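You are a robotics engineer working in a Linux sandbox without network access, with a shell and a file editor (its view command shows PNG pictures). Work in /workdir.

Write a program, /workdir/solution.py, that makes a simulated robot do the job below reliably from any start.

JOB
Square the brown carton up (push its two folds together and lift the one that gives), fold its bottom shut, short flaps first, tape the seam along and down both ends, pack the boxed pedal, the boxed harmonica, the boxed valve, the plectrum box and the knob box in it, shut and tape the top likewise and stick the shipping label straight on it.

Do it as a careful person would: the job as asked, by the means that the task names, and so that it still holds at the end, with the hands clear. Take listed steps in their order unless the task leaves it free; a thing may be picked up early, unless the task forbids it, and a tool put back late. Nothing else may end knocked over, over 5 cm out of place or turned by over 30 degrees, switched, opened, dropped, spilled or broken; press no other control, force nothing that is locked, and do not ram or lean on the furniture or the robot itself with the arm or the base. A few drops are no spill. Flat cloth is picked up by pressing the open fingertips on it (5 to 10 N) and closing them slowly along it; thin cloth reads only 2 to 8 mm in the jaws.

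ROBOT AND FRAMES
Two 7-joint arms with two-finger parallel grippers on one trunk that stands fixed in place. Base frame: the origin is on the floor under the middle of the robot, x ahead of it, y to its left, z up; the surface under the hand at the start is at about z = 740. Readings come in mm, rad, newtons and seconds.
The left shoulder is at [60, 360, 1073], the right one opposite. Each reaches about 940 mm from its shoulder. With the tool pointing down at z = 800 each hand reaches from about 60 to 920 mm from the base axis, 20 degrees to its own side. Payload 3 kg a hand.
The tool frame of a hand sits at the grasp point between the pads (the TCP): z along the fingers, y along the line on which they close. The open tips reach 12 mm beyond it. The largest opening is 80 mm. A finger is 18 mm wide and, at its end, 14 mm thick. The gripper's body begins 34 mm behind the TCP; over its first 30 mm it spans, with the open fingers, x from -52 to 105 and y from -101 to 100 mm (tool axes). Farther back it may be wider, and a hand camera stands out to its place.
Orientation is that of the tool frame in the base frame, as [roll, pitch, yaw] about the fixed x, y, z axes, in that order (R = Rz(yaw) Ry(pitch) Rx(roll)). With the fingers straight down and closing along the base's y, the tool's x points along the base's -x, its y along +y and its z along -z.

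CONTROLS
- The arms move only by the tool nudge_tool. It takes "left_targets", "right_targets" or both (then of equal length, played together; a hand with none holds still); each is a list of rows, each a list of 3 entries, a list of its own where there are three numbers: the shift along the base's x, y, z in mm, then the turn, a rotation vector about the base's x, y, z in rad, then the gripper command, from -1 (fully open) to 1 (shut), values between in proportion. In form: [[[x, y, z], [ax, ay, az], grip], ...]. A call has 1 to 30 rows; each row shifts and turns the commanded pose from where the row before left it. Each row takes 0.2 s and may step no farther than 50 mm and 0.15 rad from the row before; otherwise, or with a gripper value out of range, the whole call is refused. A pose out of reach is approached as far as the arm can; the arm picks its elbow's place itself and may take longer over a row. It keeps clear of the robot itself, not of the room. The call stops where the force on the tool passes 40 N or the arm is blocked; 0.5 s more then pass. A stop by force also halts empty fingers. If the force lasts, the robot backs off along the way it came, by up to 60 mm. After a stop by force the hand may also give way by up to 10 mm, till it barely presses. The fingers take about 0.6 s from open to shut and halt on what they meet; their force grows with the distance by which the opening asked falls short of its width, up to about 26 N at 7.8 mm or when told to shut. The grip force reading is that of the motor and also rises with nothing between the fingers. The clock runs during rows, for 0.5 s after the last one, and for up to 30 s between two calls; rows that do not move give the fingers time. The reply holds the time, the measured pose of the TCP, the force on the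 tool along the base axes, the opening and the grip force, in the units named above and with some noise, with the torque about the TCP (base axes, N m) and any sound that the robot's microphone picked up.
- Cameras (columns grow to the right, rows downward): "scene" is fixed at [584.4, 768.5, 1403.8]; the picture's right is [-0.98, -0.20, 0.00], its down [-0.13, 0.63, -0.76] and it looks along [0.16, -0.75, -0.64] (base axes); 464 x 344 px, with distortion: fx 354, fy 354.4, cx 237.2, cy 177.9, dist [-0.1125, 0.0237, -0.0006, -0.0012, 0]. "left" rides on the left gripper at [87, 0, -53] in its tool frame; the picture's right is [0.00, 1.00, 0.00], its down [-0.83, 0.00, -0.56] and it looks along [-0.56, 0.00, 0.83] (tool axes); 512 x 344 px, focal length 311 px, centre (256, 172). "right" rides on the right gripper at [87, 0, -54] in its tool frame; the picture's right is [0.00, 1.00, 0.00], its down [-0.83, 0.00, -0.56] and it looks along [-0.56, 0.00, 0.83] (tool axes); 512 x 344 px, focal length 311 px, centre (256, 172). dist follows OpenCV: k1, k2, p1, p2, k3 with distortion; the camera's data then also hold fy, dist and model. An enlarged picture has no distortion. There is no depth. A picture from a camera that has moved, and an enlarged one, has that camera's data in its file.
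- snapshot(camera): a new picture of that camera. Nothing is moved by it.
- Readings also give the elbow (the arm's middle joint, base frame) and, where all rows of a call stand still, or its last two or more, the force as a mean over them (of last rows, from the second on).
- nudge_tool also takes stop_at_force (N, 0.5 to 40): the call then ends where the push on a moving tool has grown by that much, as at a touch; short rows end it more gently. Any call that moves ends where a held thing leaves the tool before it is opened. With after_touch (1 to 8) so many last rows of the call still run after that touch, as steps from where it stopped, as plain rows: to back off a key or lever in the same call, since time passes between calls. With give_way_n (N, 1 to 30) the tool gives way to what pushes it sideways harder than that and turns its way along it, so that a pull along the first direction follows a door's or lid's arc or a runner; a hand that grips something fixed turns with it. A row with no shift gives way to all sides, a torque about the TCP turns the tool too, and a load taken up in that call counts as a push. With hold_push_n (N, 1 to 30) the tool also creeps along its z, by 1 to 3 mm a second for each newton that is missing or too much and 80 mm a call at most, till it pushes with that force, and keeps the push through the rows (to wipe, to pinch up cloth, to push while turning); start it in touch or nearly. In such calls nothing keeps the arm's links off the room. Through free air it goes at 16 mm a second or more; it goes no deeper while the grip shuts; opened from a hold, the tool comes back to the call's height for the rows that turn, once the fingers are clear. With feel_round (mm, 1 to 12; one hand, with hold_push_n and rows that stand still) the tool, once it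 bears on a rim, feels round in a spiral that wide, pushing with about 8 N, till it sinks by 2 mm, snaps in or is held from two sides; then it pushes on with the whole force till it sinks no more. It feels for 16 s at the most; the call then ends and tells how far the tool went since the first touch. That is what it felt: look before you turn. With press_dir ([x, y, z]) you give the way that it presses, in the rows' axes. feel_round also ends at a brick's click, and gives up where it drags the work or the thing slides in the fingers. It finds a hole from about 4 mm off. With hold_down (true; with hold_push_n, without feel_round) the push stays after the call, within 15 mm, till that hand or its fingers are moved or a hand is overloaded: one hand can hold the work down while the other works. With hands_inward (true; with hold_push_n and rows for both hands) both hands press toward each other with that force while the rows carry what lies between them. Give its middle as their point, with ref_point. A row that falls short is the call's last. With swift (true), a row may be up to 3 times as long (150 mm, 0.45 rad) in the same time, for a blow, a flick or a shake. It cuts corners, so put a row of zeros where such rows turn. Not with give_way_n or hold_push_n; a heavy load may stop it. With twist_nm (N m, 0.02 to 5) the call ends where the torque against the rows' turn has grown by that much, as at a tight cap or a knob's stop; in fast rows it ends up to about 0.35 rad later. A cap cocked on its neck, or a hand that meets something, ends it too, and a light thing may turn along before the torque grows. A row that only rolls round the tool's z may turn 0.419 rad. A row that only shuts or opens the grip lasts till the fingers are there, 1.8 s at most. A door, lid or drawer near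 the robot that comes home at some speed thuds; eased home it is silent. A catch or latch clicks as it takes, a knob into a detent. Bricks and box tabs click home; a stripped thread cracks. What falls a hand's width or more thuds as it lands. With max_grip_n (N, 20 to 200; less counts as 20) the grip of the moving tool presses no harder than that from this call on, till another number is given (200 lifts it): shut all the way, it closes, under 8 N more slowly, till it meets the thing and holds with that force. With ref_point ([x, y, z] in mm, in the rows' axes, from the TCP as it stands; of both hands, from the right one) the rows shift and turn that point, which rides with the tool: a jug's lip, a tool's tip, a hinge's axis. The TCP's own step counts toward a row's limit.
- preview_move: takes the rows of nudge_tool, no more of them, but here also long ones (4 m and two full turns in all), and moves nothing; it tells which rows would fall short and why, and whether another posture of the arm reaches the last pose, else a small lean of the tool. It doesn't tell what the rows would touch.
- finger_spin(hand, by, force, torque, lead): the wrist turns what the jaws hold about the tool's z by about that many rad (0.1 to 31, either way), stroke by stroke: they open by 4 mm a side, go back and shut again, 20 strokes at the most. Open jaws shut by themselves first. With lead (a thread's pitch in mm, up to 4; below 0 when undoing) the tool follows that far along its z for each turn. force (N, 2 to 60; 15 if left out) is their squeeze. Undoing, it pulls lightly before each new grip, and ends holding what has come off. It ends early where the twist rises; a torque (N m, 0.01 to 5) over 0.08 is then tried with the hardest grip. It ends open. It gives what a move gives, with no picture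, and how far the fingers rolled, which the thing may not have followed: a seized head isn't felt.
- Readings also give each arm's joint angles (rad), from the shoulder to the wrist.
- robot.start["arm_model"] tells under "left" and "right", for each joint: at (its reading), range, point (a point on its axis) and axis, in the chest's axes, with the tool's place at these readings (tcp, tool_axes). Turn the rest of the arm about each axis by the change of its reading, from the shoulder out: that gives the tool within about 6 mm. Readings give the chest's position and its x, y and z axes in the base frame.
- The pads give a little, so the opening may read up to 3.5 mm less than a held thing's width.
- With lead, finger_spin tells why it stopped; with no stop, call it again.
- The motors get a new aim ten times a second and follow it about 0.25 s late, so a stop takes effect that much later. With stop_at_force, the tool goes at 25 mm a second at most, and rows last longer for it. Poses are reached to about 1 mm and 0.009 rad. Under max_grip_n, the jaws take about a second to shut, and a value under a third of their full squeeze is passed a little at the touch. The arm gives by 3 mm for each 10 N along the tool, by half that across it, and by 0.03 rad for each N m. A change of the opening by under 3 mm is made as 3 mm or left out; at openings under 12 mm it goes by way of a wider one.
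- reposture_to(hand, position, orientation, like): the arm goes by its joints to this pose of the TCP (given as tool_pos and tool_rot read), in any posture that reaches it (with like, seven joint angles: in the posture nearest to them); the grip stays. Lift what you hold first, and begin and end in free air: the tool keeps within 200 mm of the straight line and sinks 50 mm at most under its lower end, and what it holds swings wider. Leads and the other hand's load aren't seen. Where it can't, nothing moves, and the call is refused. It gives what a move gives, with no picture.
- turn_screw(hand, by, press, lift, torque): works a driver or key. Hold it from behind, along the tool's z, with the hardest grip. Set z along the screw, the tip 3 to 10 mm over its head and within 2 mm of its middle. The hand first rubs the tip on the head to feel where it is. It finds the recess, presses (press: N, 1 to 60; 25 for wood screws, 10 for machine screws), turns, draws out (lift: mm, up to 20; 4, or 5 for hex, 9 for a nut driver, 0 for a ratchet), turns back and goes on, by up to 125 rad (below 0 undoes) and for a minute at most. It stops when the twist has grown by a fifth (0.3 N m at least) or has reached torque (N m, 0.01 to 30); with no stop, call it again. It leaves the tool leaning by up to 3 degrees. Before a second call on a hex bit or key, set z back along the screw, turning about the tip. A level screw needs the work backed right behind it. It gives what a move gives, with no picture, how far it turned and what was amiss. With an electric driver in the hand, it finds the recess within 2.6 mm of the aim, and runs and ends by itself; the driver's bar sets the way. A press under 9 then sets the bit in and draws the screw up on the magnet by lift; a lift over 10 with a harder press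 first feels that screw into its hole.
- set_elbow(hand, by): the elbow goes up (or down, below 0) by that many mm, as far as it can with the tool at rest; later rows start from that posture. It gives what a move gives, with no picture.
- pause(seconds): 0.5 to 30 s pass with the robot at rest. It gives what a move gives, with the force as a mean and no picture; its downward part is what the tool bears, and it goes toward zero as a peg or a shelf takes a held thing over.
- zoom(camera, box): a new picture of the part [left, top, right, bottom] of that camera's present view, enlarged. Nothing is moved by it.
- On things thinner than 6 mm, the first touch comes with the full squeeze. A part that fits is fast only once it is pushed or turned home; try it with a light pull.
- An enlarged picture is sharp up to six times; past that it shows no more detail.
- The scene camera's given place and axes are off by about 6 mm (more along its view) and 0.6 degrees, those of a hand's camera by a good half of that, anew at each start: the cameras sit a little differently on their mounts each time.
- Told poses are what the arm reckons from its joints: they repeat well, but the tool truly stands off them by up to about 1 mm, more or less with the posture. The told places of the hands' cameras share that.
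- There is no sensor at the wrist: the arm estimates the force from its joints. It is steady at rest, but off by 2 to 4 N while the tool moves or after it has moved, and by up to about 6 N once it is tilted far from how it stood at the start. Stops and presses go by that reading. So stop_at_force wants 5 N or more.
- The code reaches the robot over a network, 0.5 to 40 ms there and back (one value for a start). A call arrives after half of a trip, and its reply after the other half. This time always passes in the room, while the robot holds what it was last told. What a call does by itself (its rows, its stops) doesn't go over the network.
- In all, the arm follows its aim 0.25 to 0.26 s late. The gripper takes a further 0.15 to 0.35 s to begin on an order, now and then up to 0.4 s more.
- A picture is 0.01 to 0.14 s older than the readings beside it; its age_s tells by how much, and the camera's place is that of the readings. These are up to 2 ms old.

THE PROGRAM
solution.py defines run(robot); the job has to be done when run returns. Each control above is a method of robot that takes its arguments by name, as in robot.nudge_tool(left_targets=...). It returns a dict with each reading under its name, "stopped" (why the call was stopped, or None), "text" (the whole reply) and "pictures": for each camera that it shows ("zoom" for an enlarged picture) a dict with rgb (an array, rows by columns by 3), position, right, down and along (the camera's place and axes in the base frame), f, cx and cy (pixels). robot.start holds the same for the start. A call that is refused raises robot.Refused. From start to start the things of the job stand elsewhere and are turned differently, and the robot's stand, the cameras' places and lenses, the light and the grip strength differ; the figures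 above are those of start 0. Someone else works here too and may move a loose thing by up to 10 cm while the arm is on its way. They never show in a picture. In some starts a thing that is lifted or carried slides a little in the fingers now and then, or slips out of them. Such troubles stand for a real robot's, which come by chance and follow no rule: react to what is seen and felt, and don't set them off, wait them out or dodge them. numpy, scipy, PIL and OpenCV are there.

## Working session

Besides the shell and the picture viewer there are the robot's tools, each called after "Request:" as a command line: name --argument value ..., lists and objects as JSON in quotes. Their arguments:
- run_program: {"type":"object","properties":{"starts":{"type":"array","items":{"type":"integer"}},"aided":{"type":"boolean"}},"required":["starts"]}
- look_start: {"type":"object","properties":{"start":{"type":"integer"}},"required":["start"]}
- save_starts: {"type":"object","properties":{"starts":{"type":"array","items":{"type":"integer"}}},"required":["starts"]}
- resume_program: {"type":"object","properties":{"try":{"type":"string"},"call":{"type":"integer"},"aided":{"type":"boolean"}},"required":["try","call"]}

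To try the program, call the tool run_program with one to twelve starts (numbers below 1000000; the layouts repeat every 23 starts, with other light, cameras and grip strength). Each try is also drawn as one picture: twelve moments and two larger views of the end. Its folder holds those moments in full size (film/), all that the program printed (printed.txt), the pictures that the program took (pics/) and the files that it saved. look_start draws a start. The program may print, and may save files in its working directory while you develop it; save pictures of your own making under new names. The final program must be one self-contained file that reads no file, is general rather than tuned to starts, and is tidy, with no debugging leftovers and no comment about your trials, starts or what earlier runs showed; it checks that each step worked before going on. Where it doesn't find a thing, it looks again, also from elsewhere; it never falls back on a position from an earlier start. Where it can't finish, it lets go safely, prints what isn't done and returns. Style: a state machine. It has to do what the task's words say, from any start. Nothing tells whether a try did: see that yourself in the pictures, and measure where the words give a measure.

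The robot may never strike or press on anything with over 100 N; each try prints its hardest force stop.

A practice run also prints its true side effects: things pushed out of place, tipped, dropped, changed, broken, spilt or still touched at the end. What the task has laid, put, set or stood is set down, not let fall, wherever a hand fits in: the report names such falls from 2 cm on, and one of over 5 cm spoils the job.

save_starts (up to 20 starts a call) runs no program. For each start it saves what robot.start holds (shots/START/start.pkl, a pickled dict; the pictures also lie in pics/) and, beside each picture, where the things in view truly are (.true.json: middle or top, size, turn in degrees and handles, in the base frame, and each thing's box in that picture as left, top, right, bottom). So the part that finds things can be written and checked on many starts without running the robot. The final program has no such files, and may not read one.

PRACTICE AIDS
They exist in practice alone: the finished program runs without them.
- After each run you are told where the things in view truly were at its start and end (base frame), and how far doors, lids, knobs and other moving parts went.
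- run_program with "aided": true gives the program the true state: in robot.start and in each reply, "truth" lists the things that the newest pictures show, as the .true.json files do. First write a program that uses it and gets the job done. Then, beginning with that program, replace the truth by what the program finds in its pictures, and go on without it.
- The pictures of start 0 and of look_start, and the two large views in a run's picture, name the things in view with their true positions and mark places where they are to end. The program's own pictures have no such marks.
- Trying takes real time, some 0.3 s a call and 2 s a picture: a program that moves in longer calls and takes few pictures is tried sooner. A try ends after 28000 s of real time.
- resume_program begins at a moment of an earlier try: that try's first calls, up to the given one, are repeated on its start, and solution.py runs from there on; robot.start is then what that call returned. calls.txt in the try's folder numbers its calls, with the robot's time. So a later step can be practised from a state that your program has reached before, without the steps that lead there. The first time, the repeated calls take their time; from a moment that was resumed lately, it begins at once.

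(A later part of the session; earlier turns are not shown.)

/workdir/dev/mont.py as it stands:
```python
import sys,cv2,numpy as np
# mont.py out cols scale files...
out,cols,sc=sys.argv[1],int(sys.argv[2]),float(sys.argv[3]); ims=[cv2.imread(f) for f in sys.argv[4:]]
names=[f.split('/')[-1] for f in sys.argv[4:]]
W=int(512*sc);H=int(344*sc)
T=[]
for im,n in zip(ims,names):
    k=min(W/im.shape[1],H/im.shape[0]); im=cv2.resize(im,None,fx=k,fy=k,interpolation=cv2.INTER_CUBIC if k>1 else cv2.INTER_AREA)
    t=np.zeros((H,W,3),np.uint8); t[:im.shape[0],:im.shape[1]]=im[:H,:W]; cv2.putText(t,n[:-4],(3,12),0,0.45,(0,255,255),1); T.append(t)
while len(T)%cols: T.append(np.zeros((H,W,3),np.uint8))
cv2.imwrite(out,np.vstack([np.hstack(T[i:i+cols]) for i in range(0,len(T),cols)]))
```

View /workdir/tmp/m1.png

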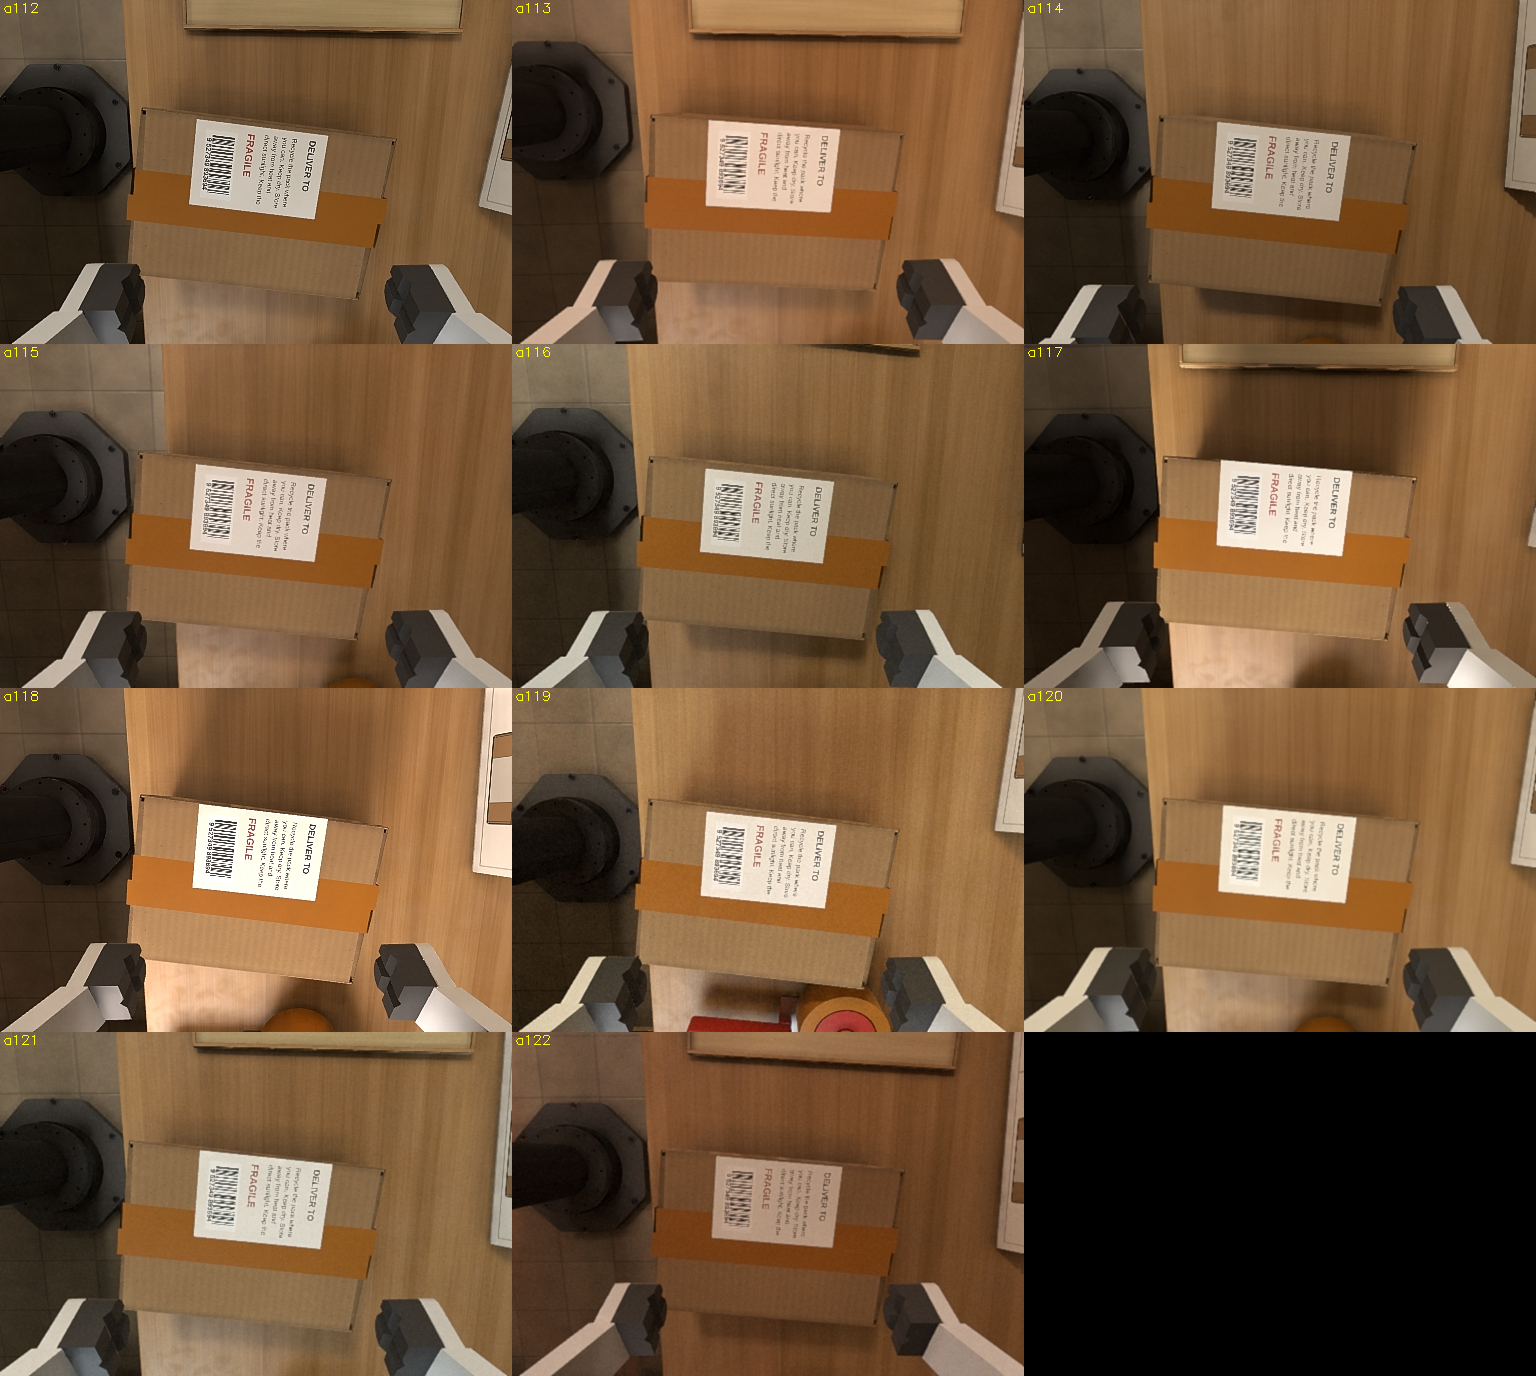

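View /workdir/tmp/m2.png

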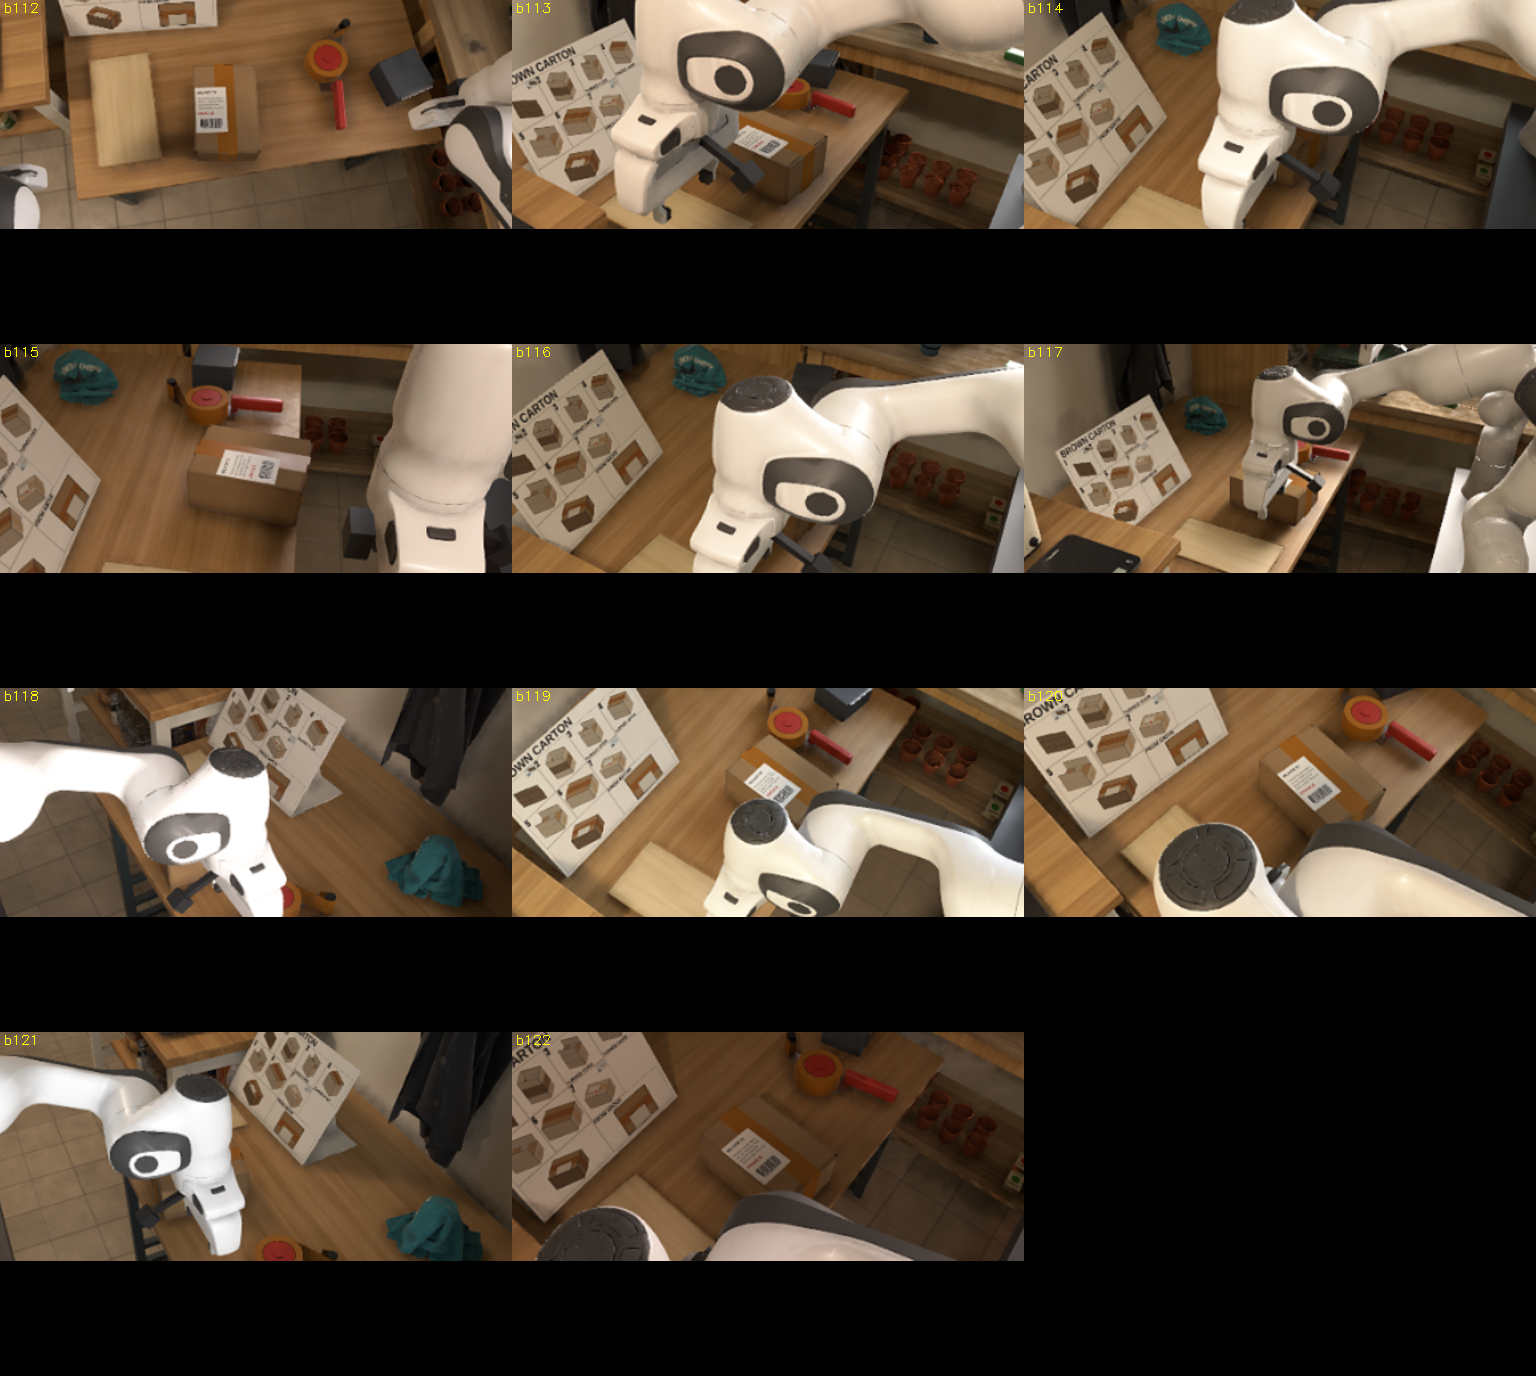

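```bash
cd /workdir && sed -n 1,62p src/p4_things.py; grep -n "def fit_label" -A22 src/p4_things.py; python3 - <<'E'
import cv2,numpy as np
T=[]
for i in (117,118,120,121,116,113):
    im=cv2.imread(f'tmp/e/a{i}.png')[95:215,170:350]; im=cv2.resize(im,None,fx=3,fy=3,interpolation=cv2.INTER_CUBIC); cv2.putText(im,str(i),(5,20),0,0.7,(0,255,255),2); T.append(im)
cv2.imwrite('tmp/m.png',np.vstack([np.hstack(T[:3]),np.hstack(T[3:])]))
E
grep -c . runs/086_start117/calls.txt; ls runs/086_start117/pics | grep png | tr '\n' ' '
```

```text
# ---------------------------------------------------------------------------- the things of the job

def rectangle(half_x, half_y, z, length):
    corners = [(half_x, half_y, z), (-half_x, half_y, z), (-half_x, -half_y, z), (half_x, -half_y, z)]
    return cut_up(zip(corners, corners[1:] + corners[:1]), length)


def circle(z, radius, count):
    points = [(radius * cosd(angle), radius * sind(angle), z) for angle in np.linspace(0, 360, count + 1)]
    return np.array(list(zip(points, points[1:])))


def flat_outline(length):
    """Edges and slots of the flat carton about its middle; its folds lie to the left and right."""
    def point(x, y):
        return x, y, np.interp(y, (35, 185), (752.5, 747.3))

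    edges = [(point(-47, 185.3), point(47, 185.3)), (point(-50, -185.7), point(50, -185.7))]
    for sign in (1, -1):
        for hinge, tip, right, left in ((50.5, 126.7, -182.4, 32.8), (47, 122.8, 37.2, 182)):
            edges.append((point(sign * tip, right), point(sign * tip, left)))
            edges += [(point(sign * (hinge + 4), y), point(sign * (tip - 2), y)) for y in (right, left)]
    return cut_up(edges, length)


def gun_outline(up):
    """The edges of the tape gun that show from this direction.

    Its own frame has the middle of the roll in the origin, the roller ahead, the hub on top and the plate underneath.
    """
    def handle(sides, front):
        end = np.linspace(*(vec(-187.5, *side) for side in sides), 7)[[1, -2]]
        return np.vstack([cut_up([((-182, *side), (front, *side)) for side in sides], 20), [end]])

    if up[2] > 0.7:
        return np.vstack([circle(27, 36.5, 16), circle(27, 54.8, 20), handle([(-16, 14), (-37.5, 14)], -70)])
    if up[2] < -0.7:
        plate = [(x, y, -27) for x, y in ((114, -58), (35, 11), (-75, 11), (-75, -45), (66, -60), (108, -70))]
        return np.vstack([cut_up(zip(plate, plate[1:]), 22), circle(-24, 36.5, 16)[1:7], circle(-24, 54.8, 20)[1:9],
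                          handle([(-16, -10), (-37.5, -10)], -82)])
    rims, y = np.vstack([circle(z, 54.8, 20) for z in (-24, 24)]), -26.7 + 7 * np.sign(up[1])
    return np.vstack([rims[rims.mean(1) @ up > 10], handle([(y, -14), (y, 18)], -82)])


# How the gun can rest: its axes and the height of its roll's middle. It belongs on its plate.
GUN_RESTS = {"plate": (np.eye(3), 767), "hub": (rot(X, 180), 766),
             "roll": (rot(Y, -21.6) @ rot(X, -90), 795), "roller": (rot(Y, -6.6) @ rot(X, 90), 799)}
GUN_OUTLINE = gun_outline(Z) + 767 * Z
GUN_SHAPE = np.vstack([gun_outline(Z), gun_outline(-Z)])[:, 0] * vec(1, 1, 0)
GUN_TAIL = vec(-189, -26.7, 2)
GUN_GRIP = vec(-69, -26.7, 770)        # with a finger against the roll, which keeps the gun from twisting
GUN_SLANT = 17.4                        # of the fingers on the handle, so that its tail rests on the hand
ROLLER = vec(-167.9, -33.3, 53.3)       # middle of the gun's roller, in the frame of the tool that holds it
BOARD_LEVEL = 746.0
FLOOR_LEVEL = 743.5                     # in the middle of the upright carton
BENCH_LEVEL = 880.0                     # of the benches at both ends of the table
LABEL_LEVEL = 815.0
LABEL_ASIDE = 36.0                      # of the stuck label's middle from the seam
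SHUT = (90, 90, 90, 90)                 # angles of the flaps under the tape
AJAR = (90, 90, 45, 45)                 # and as they spring back without it
CORNERS = np.array(list(itertools.product((-0.5, 0.5), repeat=3)))

461:def fit_label(view, level, guess, reach, turn):
462-    """Pose of the label and the support for it. Being bright, it may look a little larger than it is."""
463-    def strokes(values):
464-        return [view.project(placed(rectangle(57, 38, level, 25) * (1 + vec(1 / 57, 1 / 38, 0) * values[3]), values))]
465-
466-    rough = search(view, rectangle(57, 38, level, 25), guess, reach, turn, 4, 12)[1]
467-    values, support = adjust([view], strokes, np.r_[rough, 0], vec(4, 4, 2, 1))
468-    return values[:3], support
469-
470-
471-def guess_gun(view, hulls):
472-    """The gun as it best explains a picture, with one of these patches for its handle; None if none is long enough."""
473-    found = [(-np.inf, None)]
474-    for hull, (axes, height) in itertools.product(hulls, GUN_RESTS.values()):
475-        tail, pieces = axes @ GUN_TAIL + height * Z, gun_outline(axes[2]) @ axes.T + height * Z
476-        spots = view.on_level(hull[:, 0], tail[2] + 8)[:, :2].astype(np.float32)
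477-        middle, sides, angle = cv2.minAreaRect(spots)
478-        if 60 < max(sides) < 260 and max(sides) > 1.7 * min(sides):
479-            for yaw in angle + 90 * (sides[0] < sides[1]) + vec(0, 180):
480-                x, y, _ = placed(-tail - max(sides) / 2 * X, (*middle, yaw))
481-                score, (x, y, yaw) = search(view, pieces, vec(x, y, yaw), 18, 10)
482-                found.append((score, Block(vec(x, y, height), rot(Z, yaw) @ axes, (110, 110, 54))))
483-    return max(found, key=lambda entry: entry[0])[1]
723
000_left.png 000_right.png 000_scene.png 005_left.png 009_left.png 012_left.png 016_left.png 020_left.png 026_right.png 030_right.png 033_right.png 037_right.png 040_right.png 046_left.png 059_left.png 075_left.png 079_left.png 098_left.png 101_left.png 107_right.png 111_right.png 126_right.png 130_left.png 134_left.png 150_left.png 154_left.png 157_left.png 160_left.png 171_left.png 174_left.png 177_left.png 180_left.png 194_left.png 197_left.png 216_left.png 219_left.png 233_left.png 236_left.png 239_left.png 242_left.png 247_right.png 250_right.png 326_left.png 329_left.png 332_left.png 335_left.png 339_right.png 344_left.png 347_left.png 367_left.png 370_left.png 373_left.png 377_left.png 389_left.png 393_left.png 396_left.png 399_left.png 412_left.png 415_left.png 418_left.png 421_left.png 424_left.png 427_left.png 430_left.png 446_left.png 449_left.png 452_left.png 455_left.png 458_left.png 461_left.png 465_left.png 480_left.png 483_left.png 486_left.png 489_left.png 492_left.png 496_left.png 499_left.png 517_left.png 520_left.png 523_left.png 526_left.png 529_left.png 533_left.png 536_left.png 551_left.png 554_left.png 557_left.png 560_left.png 563_left.png 566_left.png 570_left.png 585_left.png 588_left.png 591_left.png 594_left.png 610_left.png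 613_left.png 625_left.png 628_left.png 631_left.png 634_left.png 638_right.png 641_right.png 714_left.png 717_left.png 720_left.png 723_left.png 729_right.png 733_left.png 736_left.png 740_right.png 746_right.png 762_left.png 784_left.png 
```

View /workdir/tmp/m.png

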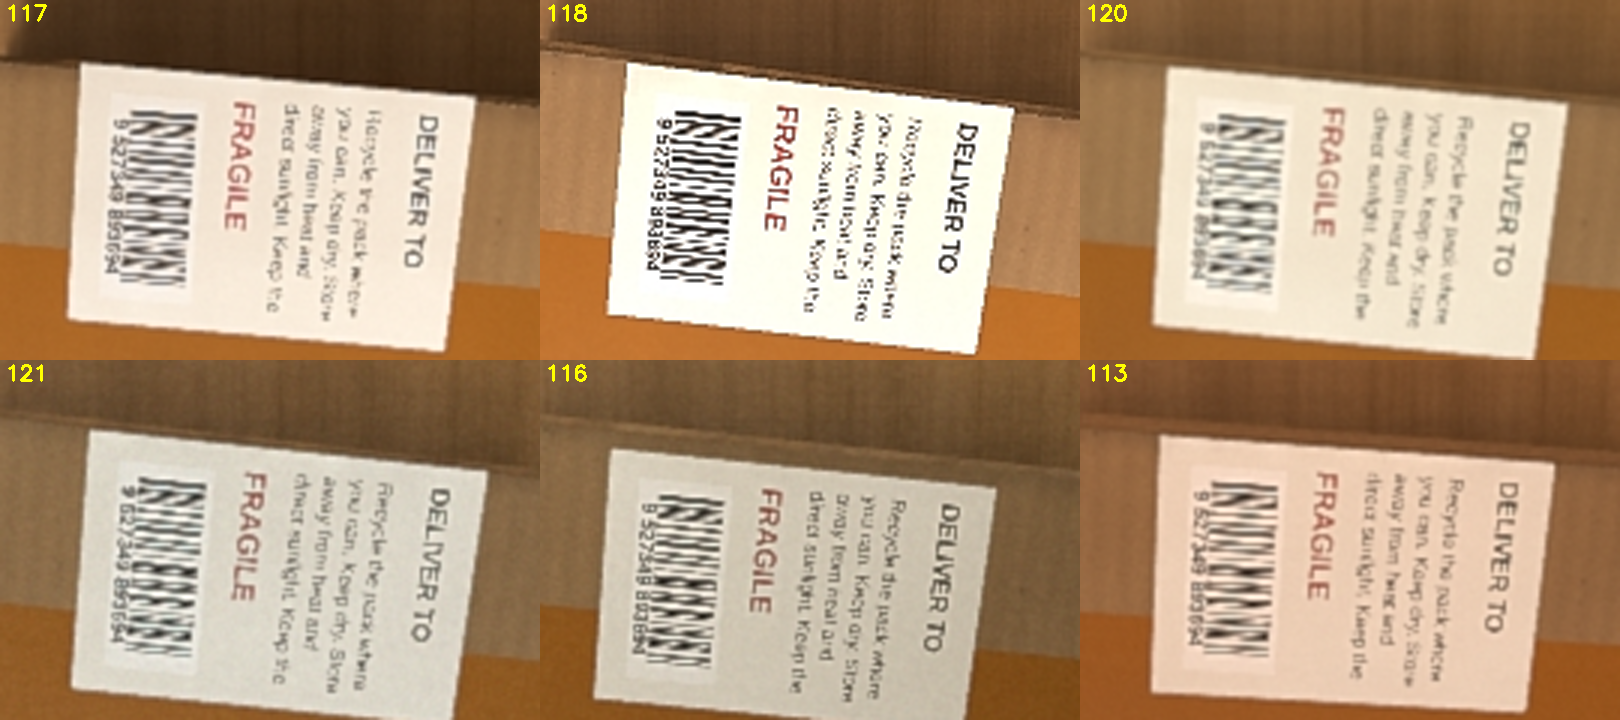

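```bash
cd /workdir && sed -i 's/^LABEL_ASIDE = 36.0 /LABEL_ASIDE = 33.0 /' src/p4_things.py && python3 dev/b.py final && diff solution_086.py solution.py; python3 -m py_compile solution.py && cp solution.py solution_087.py
```

```text
471c471
< LABEL_ASIDE = 36.0                      # of the stuck label's middle from the seam
---
> LABEL_ASIDE = 33.0                      # of the stuck label's middle from the seam
```

Request:
run_program --starts '[123,139,140,144]'

```text
start 123: the program ran to its end; ended at 1613 s after 743 calls; force stops 0; side effects: none; picture: runs/087_start123/film.png
truly, at the start (base frame, mm): brown carton middle [745.0, 68.0, 742.0], turned -89.0 degrees; boxed pedal middle [830.0, 284.0, 764.0], turned -92.0 degrees; brown carton inside top [700.0, 67.0, 818.0], turned -89.0 degrees; boxed harmonica middle [750.0, 286.0, 757.0], turned -92.0 degrees; boxed valve middle [680.0, 288.0, 759.0], turned -92.0 degrees; plectrum box middle [612.0, 332.0, 756.0], turned -92.0 degrees; knob box middle [609.0, 248.0, 758.0], turned -92.0 degrees; shipping label middle [680.0, -459.0, 815.0], turned -105.0 degrees; goods board middle [720.0, 287.0, 744.0], turned -92.0 degrees; brown carton back bottom flap middle [659.0, -84.0, 751.0], turned to 0.0 degrees (shut 90.0, open 0.0); brown carton right bottom flap middle [664.0, -119.0, 744.0], turned to -0.0 degrees (shut 90.0, open 0.0); brown carton left bottom flap middle [659.0, 101.0, 748.0], turned to 0.0 degrees (shut 90.0, open 0.0); red tape gun middle [696.0, -277.0, 769.0], turned -10.0 degrees; brown carton front bottom flap middle [656.0, 66.0, 742.0], turned to 0.0 degrees (shut 90.0, open 0.0); brown carton back wall middle [748.0, -82.0, 751.0], turned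 to 178.0 degrees (shut 90.0, open 0.0); brown carton left wall middle [744.0, 103.0, 748.0], turned to 2.0 degrees (shut 90.0, open 0.0)
truly, at the end (base frame, mm): brown carton middle [654.0, -92.0, 792.0], turned 173.0 degrees; shipping label middle [670.0, 17.0, 845.0], turned -97.0 degrees; cress seedling middle [500.0, -670.0, 913.0], turned 80.0 degrees; label feeder middle [705.0, -466.0, 777.0], turned -105.0 degrees; red tape gun middle [703.0, -275.0, 769.0], turned -11.0 degrees; goods board middle [720.0, 287.0, 744.0], turned -92.0 degrees; heated propagator warmth selector middle [700.0, -771.0, 894.0], turned to 0.0 degrees (shut 0.0, open 150.0)
truly, parts that move: brown carton back bottom flap turns from 90 (shut) to 0 (open) degrees: 0 at the start, -93.8 to 90.3 on the way, 90 at the end; brown carton right bottom flap turns from 90 (shut) to 0 (open) degrees: -0 at the start, -0 to 147.8 on the way, 89.7 at the end; brown carton left bottom flap turns from 90 (shut) to 0 (open) degrees: 0 at the start, -0.1 to 145.8 on the way, 89.7 at the end; brown carton front bottom flap turns from 90 (shut) to 0 (open) degrees: 0 at the start, -94.3 to 90.3 on the way, 90 at the end; brown carton back wall turns from 90 (shut) to 0 (open) degrees: 178 at the start, 45 to 178 on the way, 88.1 at the end; brown carton left wall turns from 90 (shut) to 0 (open) degrees: 2 at the start, 2 to 135 on the way, 91.9 at the end; heated propagator warmth selector turns from 0 (shut) to 150 (open) degrees: 0 at the start, 0 to 0 on the way, 0 at the end; brown carton back top flap turns from 90 (shut) to 0 (open) degrees: 0 at the start, -93 to 90.3 on the way, 90.2 at the end
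pick: the boxed harmonica has been moved
stow: stopped in row 11 (left hand): the held thing left the tool; the commanded pose is now the measured one
The carton is packed, taped and labelled.

start 139: the program ran to its end; ended at 1612 s after 747 calls; force stops 0; side effects: none; picture: runs/087_start139/film.png
truly, at the start (base frame, mm): brown carton middle [715.0, 24.0, 742.0], turned -79.0 degrees; boxed pedal middle [586.0, 286.0, 764.0], turned 84.0 degrees; brown carton inside top [671.0, 15.0, 818.0], turned -79.0 degrees; boxed harmonica middle [666.0, 279.0, 757.0], turned 84.0 degrees; boxed valve middle [736.0, 272.0, 759.0], turned 84.0 degrees; plectrum box middle [801.0, 223.0, 756.0], turned 84.0 degrees; knob box middle [809.0, 307.0, 758.0], turned 84.0 degrees; shipping label middle [743.0, -506.0, 815.0], turned -74.0 degrees; brown carton back bottom flap middle [655.0, -140.0, 751.0], turned to 0.0 degrees (shut 90.0, open 0.0); brown carton back wall middle [742.0, -124.0, 751.0], turned to 178.0 degrees (shut 90.0, open 0.0); red tape gun middle [701.0, -331.0, 769.0], turned 0.0 degrees; brown carton front bottom flap middle [627.0, 7.0, 742.0], turned to 0.0 degrees (shut 90.0, open 0.0); brown carton back top flap middle [829.0, -108.0, 751.0], turned to 0.0 degrees (shut 90.0, open 0.0); brown carton left bottom flap middle [625.0, 43.0, 748.0], turned to 0.0 degrees (shut 90.0, open 0.0); brown carton left wall middle [708.0, 58.0, 748.0], turned to 2.0 degrees (shut 90.0, open 0.0); goods board middle [696.0, 276.0, 744.0], turned 84.0 degrees
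truly, at the end (base frame, mm): brown carton middle [657.0, -104.0, 792.0], turned 175.0 degrees; shipping label middle [665.0, 7.0, 845.0], turned -95.0 degrees; kitchen scale tare button middle [794.0, 545.0, 899.0], slid to -0.0 (shut 0.0, open 2.0); red tape gun middle [700.0, -330.0, 769.0], turned 0.0 degrees; label feeder middle [766.0, -499.0, 777.0], turned -74.0 degrees; goods board middle [696.0, 276.0, 744.0], turned 84.0 degrees
truly, parts that move: brown carton back bottom flap turns from 90 (shut) to 0 (open) degrees: 0 at the start, -93.8 to 90.3 on the way, 90 at the end; brown carton back wall turns from 90 (shut) to 0 (open) degrees: 178 at the start, 45 to 178 on the way, 88 at the end; brown carton front bottom flap turns from 90 (shut) to 0 (open) degrees: 0 at the start, -94.1 to 90.3 on the way, 90 at the end; brown carton back top flap turns from 90 (shut) to 0 (open) degrees: 0 at the start, -93.3 to 90.3 on the way, 90.2 at the end; brown carton left bottom flap turns from 90 (shut) to 0 (open) degrees: 0 at the start, 0 to 150.4 on the way, 89.7 at the end; brown carton left wall turns from 90 (shut) to 0 (open) degrees: 2 at the start, 2 to 135 on the way, 92 at the end; kitchen scale tare button slides from 0 (shut) to 2 (open) mm: -0 at the start, -0 to -0 on the way, -0 at the end; brown carton left top flap turns from 90 (shut) to 0 (open) degrees: 0 at the start, -70.8 to 143.6 on the way, 89.9 at the end
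stow: stopped in row 6 (left hand): the held thing left the tool; the commanded pose is now the measured one
The carton is packed, taped and labelled.

start 140: the program ran to its end; ended at 1555 s after 727 calls; force stops 0; side effects: none; picture: runs/087_start140/film.png
truly, at the start (base frame, mm): brown carton middle [693.0, 17.0, 742.0], turned -94.0 degrees; boxed pedal middle [816.0, 240.0, 764.0], turned -92.0 degrees; brown carton inside top [648.0, 20.0, 818.0], turned -94.0 degrees; boxed harmonica middle [736.0, 242.0, 757.0], turned -92.0 degrees; boxed valve middle [666.0, 244.0, 759.0], turned -92.0 degrees; plectrum box middle [597.0, 288.0, 756.0], turned -92.0 degrees; knob box middle [595.0, 204.0, 758.0], turned -92.0 degrees; shipping label middle [707.0, -494.0, 815.0], turned -104.0 degrees; brown carton back bottom flap middle [593.0, -126.0, 751.0], turned to 0.0 degrees (shut 90.0, open 0.0); brown carton back wall middle [681.0, -132.0, 751.0], turned to 178.0 degrees (shut 90.0, open 0.0); red tape gun middle [685.0, -330.0, 769.0], turned 3.0 degrees; brown carton back top flap middle [770.0, -139.0, 751.0], turned to 0.0 degrees (shut 90.0, open 0.0); brown carton front bottom flap middle [604.0, 24.0, 742.0], turned to 0.0 degrees (shut 90.0, open 0.0); brown carton left bottom flap middle [610.0, 58.0, 748.0], turned to 0.0 degrees (shut 90.0, open 0.0); brown carton left wall middle [695.0, 52.0, 748.0], turned to 2.0 degrees (shut 90.0, open 0.0); goods board middle [706.0, 243.0, 744.0], turned -92.0 degrees
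truly, at the end (base frame, mm): brown carton middle [654.0, -105.0, 792.0], turned 176.0 degrees; shipping label middle [665.0, 3.0, 845.0], turned -94.0 degrees; cress seedling middle [500.0, -720.0, 913.0], turned 80.0 degrees; red tape gun middle [677.0, -329.0, 769.0], turned 3.0 degrees; label feeder middle [732.0, -500.0, 777.0], turned -104.0 degrees; goods board middle [706.0, 243.0, 744.0], turned -92.0 degrees
truly, parts that move: brown carton back bottom flap turns from 90 (shut) to 0 (open) degrees: 0 at the start, -93.9 to 90.4 on the way, 90 at the end; brown carton back wall turns from 90 (shut) to 0 (open) degrees: 178 at the start, 45 to 178 on the way, 88.4 at the end; brown carton back top flap turns from 90 (shut) to 0 (open) degrees: 0 at the start, -93.8 to 90.4 on the way, 90.2 at the end; brown carton front bottom flap turns from 90 (shut) to 0 (open) degrees: 0 at the start, -93.6 to 90.4 on the way, 90 at the end; brown carton left bottom flap turns from 90 (shut) to 0 (open) degrees: 0 at the start, -0.2 to 151.6 on the way, 89.7 at the end; brown carton left wall turns from 90 (shut) to 0 (open) degrees: 2 at the start, 2 to 135 on the way, 91.6 at the end; brown carton front top flap turns from 90 (shut) to 0 (open) degrees: 0 at the start, -93.7 to 90.4 on the way, 90.2 at the end; brown carton left top flap turns from 90 (shut) to 0 (open) degrees: 0 at the start, -70.4 to 142.5 on the way, 89.9 at the end
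The carton is packed, taped and labelled.

start 144: the program ran to its end; ended at 1517 s after 684 calls; force stops 0; side effects: none; picture: runs/087_start144/film.png
truly, at the start (base frame, mm): brown carton middle [669.0, 11.0, 742.0], turned -89.0 degrees; boxed pedal middle [645.0, 253.0, 764.0], turned 89.0 degrees; brown carton inside top [624.0, 10.0, 818.0], turned -89.0 degrees; boxed harmonica middle [725.0, 251.0, 757.0], turned 89.0 degrees; boxed valve middle [795.0, 249.0, 759.0], turned 89.0 degrees; plectrum box middle [864.0, 205.0, 756.0], turned 89.0 degrees; knob box middle [866.0, 289.0, 758.0], turned 89.0 degrees; shipping label middle [779.0, -499.0, 815.0], turned -107.0 degrees; brown carton back bottom flap middle [584.0, -141.0, 751.0], turned to 0.0 degrees (shut 90.0, open 0.0); goods board middle [755.0, 250.0, 744.0], turned 89.0 degrees; brown carton back wall middle [672.0, -138.0, 751.0], turned to 178.0 degrees (shut 90.0, open 0.0); red tape gun middle [682.0, -344.0, 769.0], turned 2.0 degrees; brown carton left wall middle [668.0, 46.0, 748.0], turned to 2.0 degrees (shut 90.0, open 0.0); brown carton front bottom flap middle [580.0, 9.0, 742.0], turned to 0.0 degrees (shut 90.0, open 0.0); brown carton left bottom flap middle [583.0, 44.0, 748.0], turned to 0.0 degrees (shut 90.0, open 0.0); brown carton left top flap middle [753.0, 49.0, 748.0], turned to 0.0 degrees (shut 90.0, open 0.0)
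truly, at the end (base frame, mm): brown carton middle [651.0, -104.0, 792.0], turned 174.0 degrees; shipping label middle [668.0, 7.0, 845.0], turned -96.0 degrees; cress seedling middle [500.0, -720.0, 913.0], turned 80.0 degrees; red tape gun middle [686.0, -342.0, 769.0], turned 2.0 degrees; label feeder middle [804.0, -507.0, 777.0], turned -107.0 degrees
truly, parts that move: brown carton back bottom flap turns from 90 (shut) to 0 (open) degrees: 0 at the start, -92.8 to 90.3 on the way, 90 at the end; brown carton back wall turns from 90 (shut) to 0 (open) degrees: 178 at the start, 45 to 178 on the way, 88.8 at the end; brown carton left wall turns from 90 (shut) to 0 (open) degrees: 2 at the start, 2 to 135 on the way, 91.2 at the end; brown carton front bottom flap turns from 90 (shut) to 0 (open) degrees: 0 at the start, -94.1 to 90.3 on the way, 90.1 at the end; brown carton left bottom flap turns from 90 (shut) to 0 (open) degrees: 0 at the start, -0.1 to 150.1 on the way, 89.7 at the end; brown carton left top flap turns from 90 (shut) to 0 (open) degrees: 0 at the start, -71.3 to 142.2 on the way, 89.9 at the end; brown carton front top flap turns from 90 (shut) to 0 (open) degrees: 0 at the start, -94.4 to 90.3 on the way, 90.2 at the end; brown carton back top flap turns from 90 (shut) to 0 (open) degrees: 0 at the start, -93.5 to 90.4 on the way, 90.2 at the end
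The carton is packed, taped and labelled.
```

```bash
cd /workdir; cmp solution.py runs/087_start123/solution.py && echo same; for i in 123 139; do n=$(grep -n "left the tool" runs/087_start$i/calls.txt | head -3); echo "$i: $n" | cut -c1-300; done; grep -l "left the tool" runs/086_*/calls.txt runs/087_*/calls.txt; head -3 runs/087_start123/calls.txt | cut -c1-200; mkdir -p tmp/f; rm -f tmp/f/*; for i in 123 139 140 144; do cp runs/087_start$i/pics/$(ls runs/087_start$i/pics | grep left.png | sort -n | tail -1) tmp/f/a$i.png; ls runs/087_start$i/pics | grep png | sort -n | tail -62 | sed 's/.png//; s/_left/l/; s/_right/r/' | tr '\n' ' '; echo; done; python3 dev/mont.py tmp/m1.png 2 1.3 tmp/f/a*.png
```

```text
same
123: 
139: 
1 2.1 s nudge_tool
2 7.5 s nudge_tool
3 8.6 s nudge_tool
424l 427l 430l 433l 436l 439l 442l 448l 451l 454l 457l 460l 476l 479l 482l 485l 488l 491l 494l 513l 516l 519l 522l 525l 528l 531l 542l 545l 548l 551l 554l 557l 572l 575l 579l 582l 585l 588l 591l 606l 609l 612l 615l 631l 634l 647l 650l 653l 656l 660r 664r 736l 739l 742l 745l 750r 754l 757l 761r 767r 782l 804l 
406l 409l 412l 415l 431l 434l 437l 440l 443l 446l 449l 460l 463l 466l 469l 472l 488l 491l 494l 497l 500l 503l 506l 525l 528l 531l 534l 537l 540l 543l 559l 562l 565l 568l 571l 574l 577l 593l 596l 599l 602l 619l 622l 633l 637l 640l 643l 647r 650r 721l 724l 727l 730l 735r 738r 752r 757l 760l 764r 770r 786l 808l 
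393l 397l 400l 403l 416l 419l 422l 425l 428l 431l 434l 449l 452l 455l 458l 461l 465l 468l 483l 486l 489l 492l 495l 499l 502l 520l 523l 526l 529l 532l 536l 539l 554l 557l 560l 563l 566l 569l 573l 588l 591l 594l 597l 615l 618l 630l 633l 636l 639l 643r 646r 720l 723l 727l 730l 735r 739l 742l 746r 752r 768l 790l 
348l 351l 354l 357l 371l 374l 378l 381l 384l 387l 390l 406l 409l 412l 415l 418l 421l 424l 440l 443l 446l 449l 452l 455l 458l 477l 480l 483l 486l 489l 493l 496l 511l 514l 517l 520l 523l 527l 530l 545l 548l 551l 554l 570l 573l 586l 589l 592l 595l 600r 603r 673l 676l 679l 682l 687r 691l 694l 698r 705r 720l 742l 
```

View /workdir/tmp/m1.png

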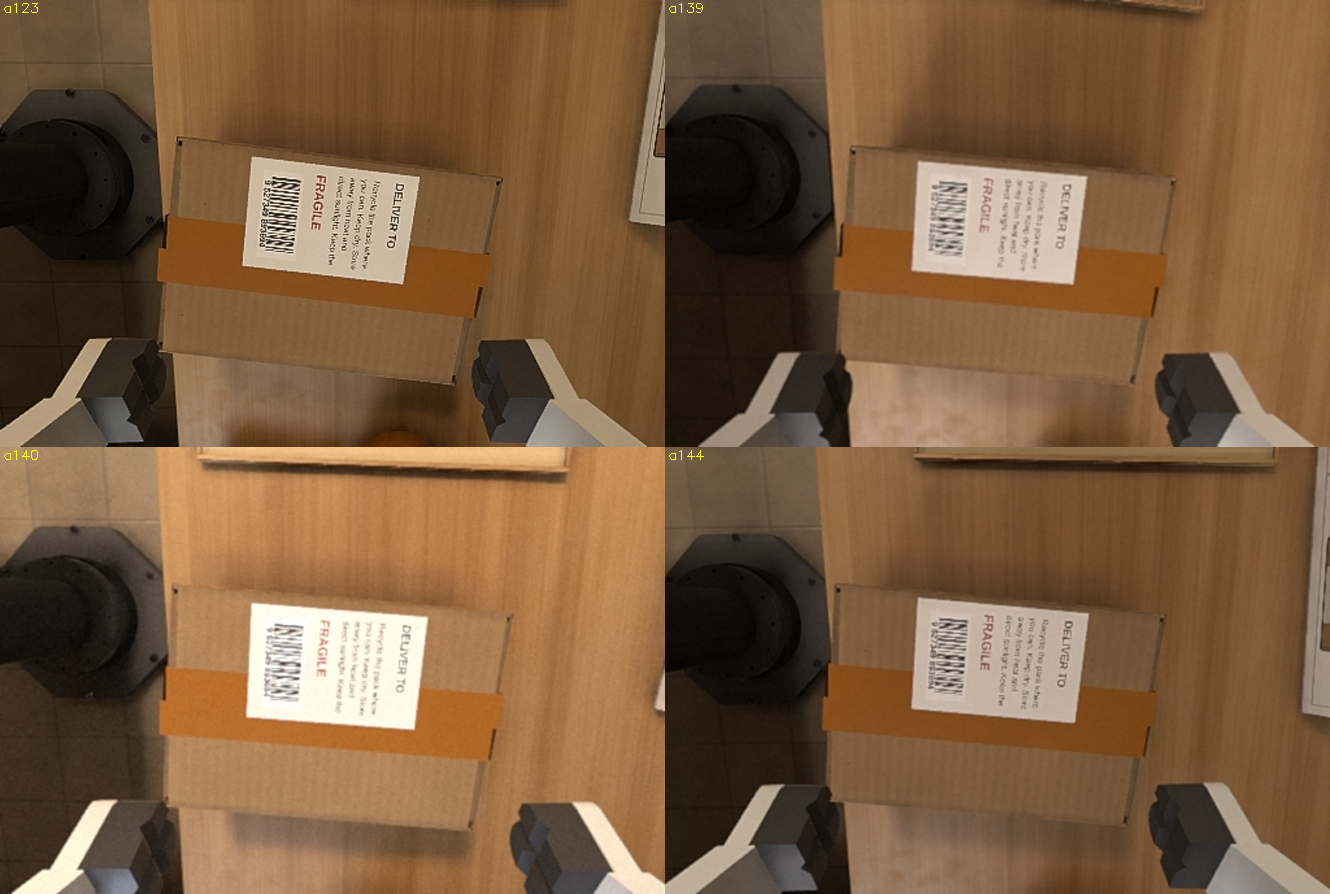

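```bash
cd /workdir && rm -f tmp/f/*; p=runs/087_start; for n in 531 542 545 548 591 606; do cp ${p}123/pics/${n}_left.png tmp/f/a123_$n.png; done; for n in 449 460 463 466 577 593; do cp ${p}139/pics/${n}_left.png tmp/f/b139_$n.png; done; cp ${p}140/pics/588_left.png tmp/f/c140_588.png; cp ${p}144/pics/545_left.png tmp/f/c144_545.png;  cp ${p}139/pics/724_left.png tmp/f/d139_724.png; cp ${p}123/pics/739_left.png tmp/f/d123_739.png; python3 dev/mont.py tmp/m1.png 4 0.8 tmp/f/*.png
```

```text
(no output)
```

View /workdir/tmp/m1.png

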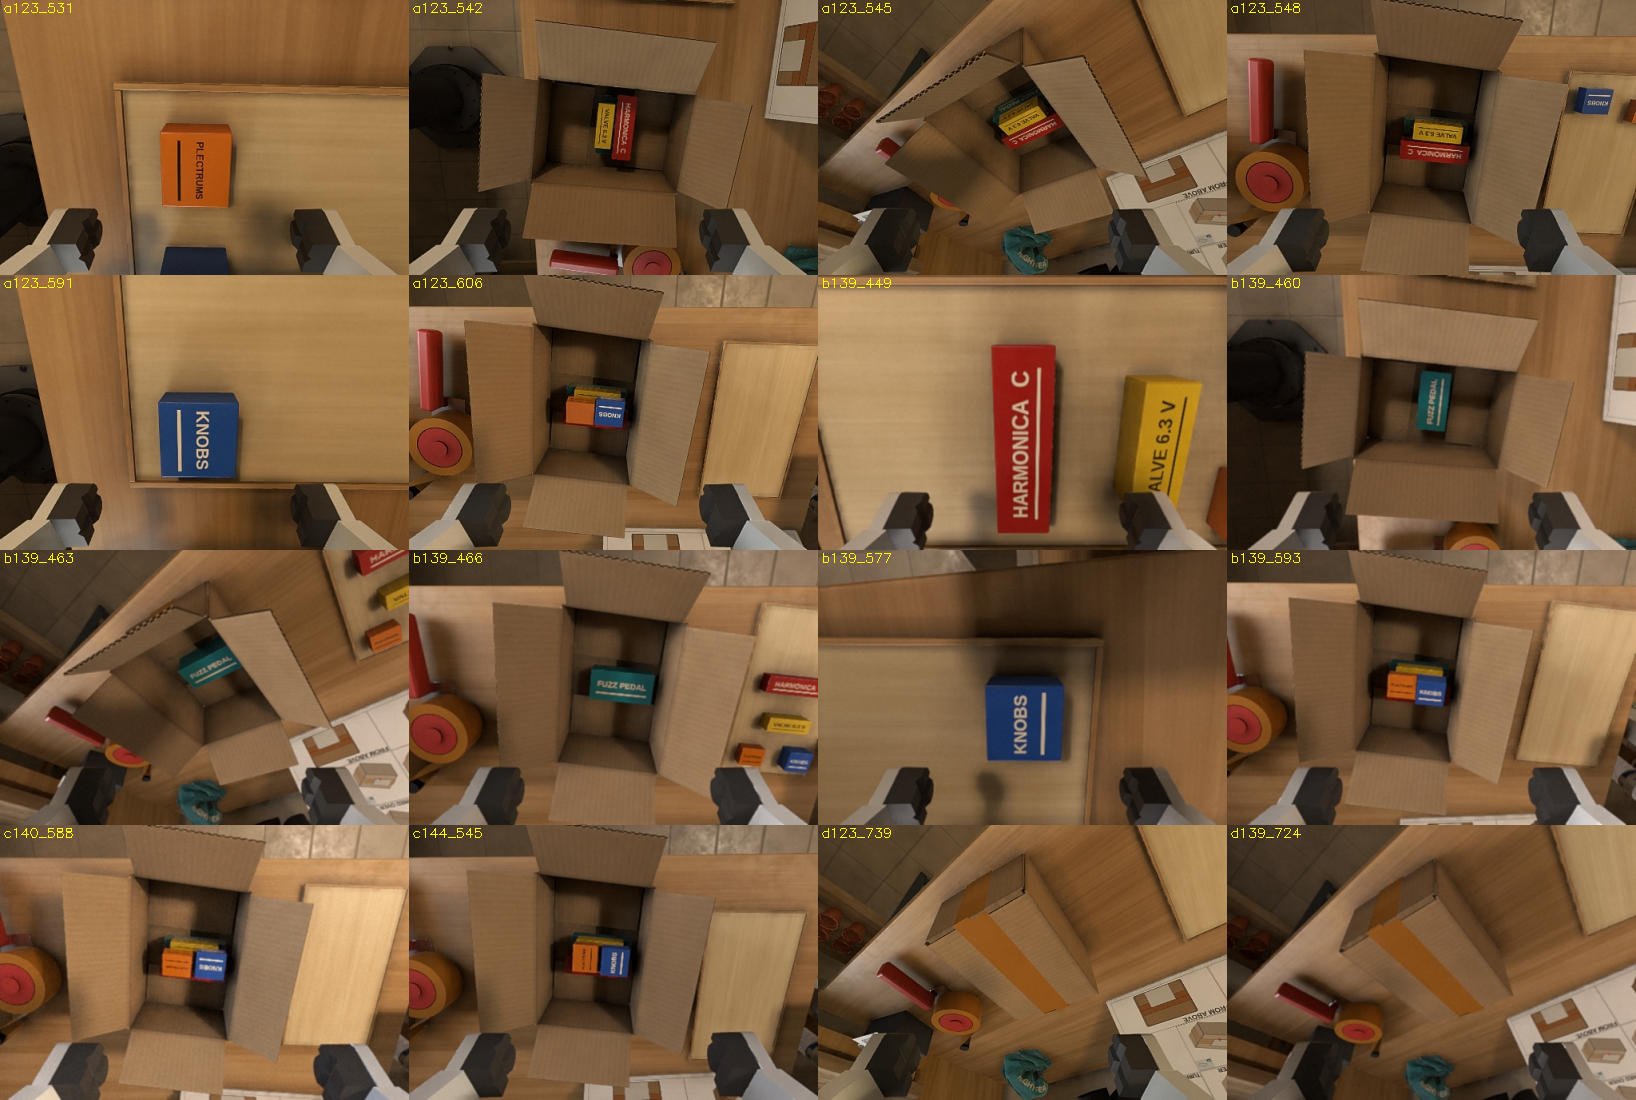

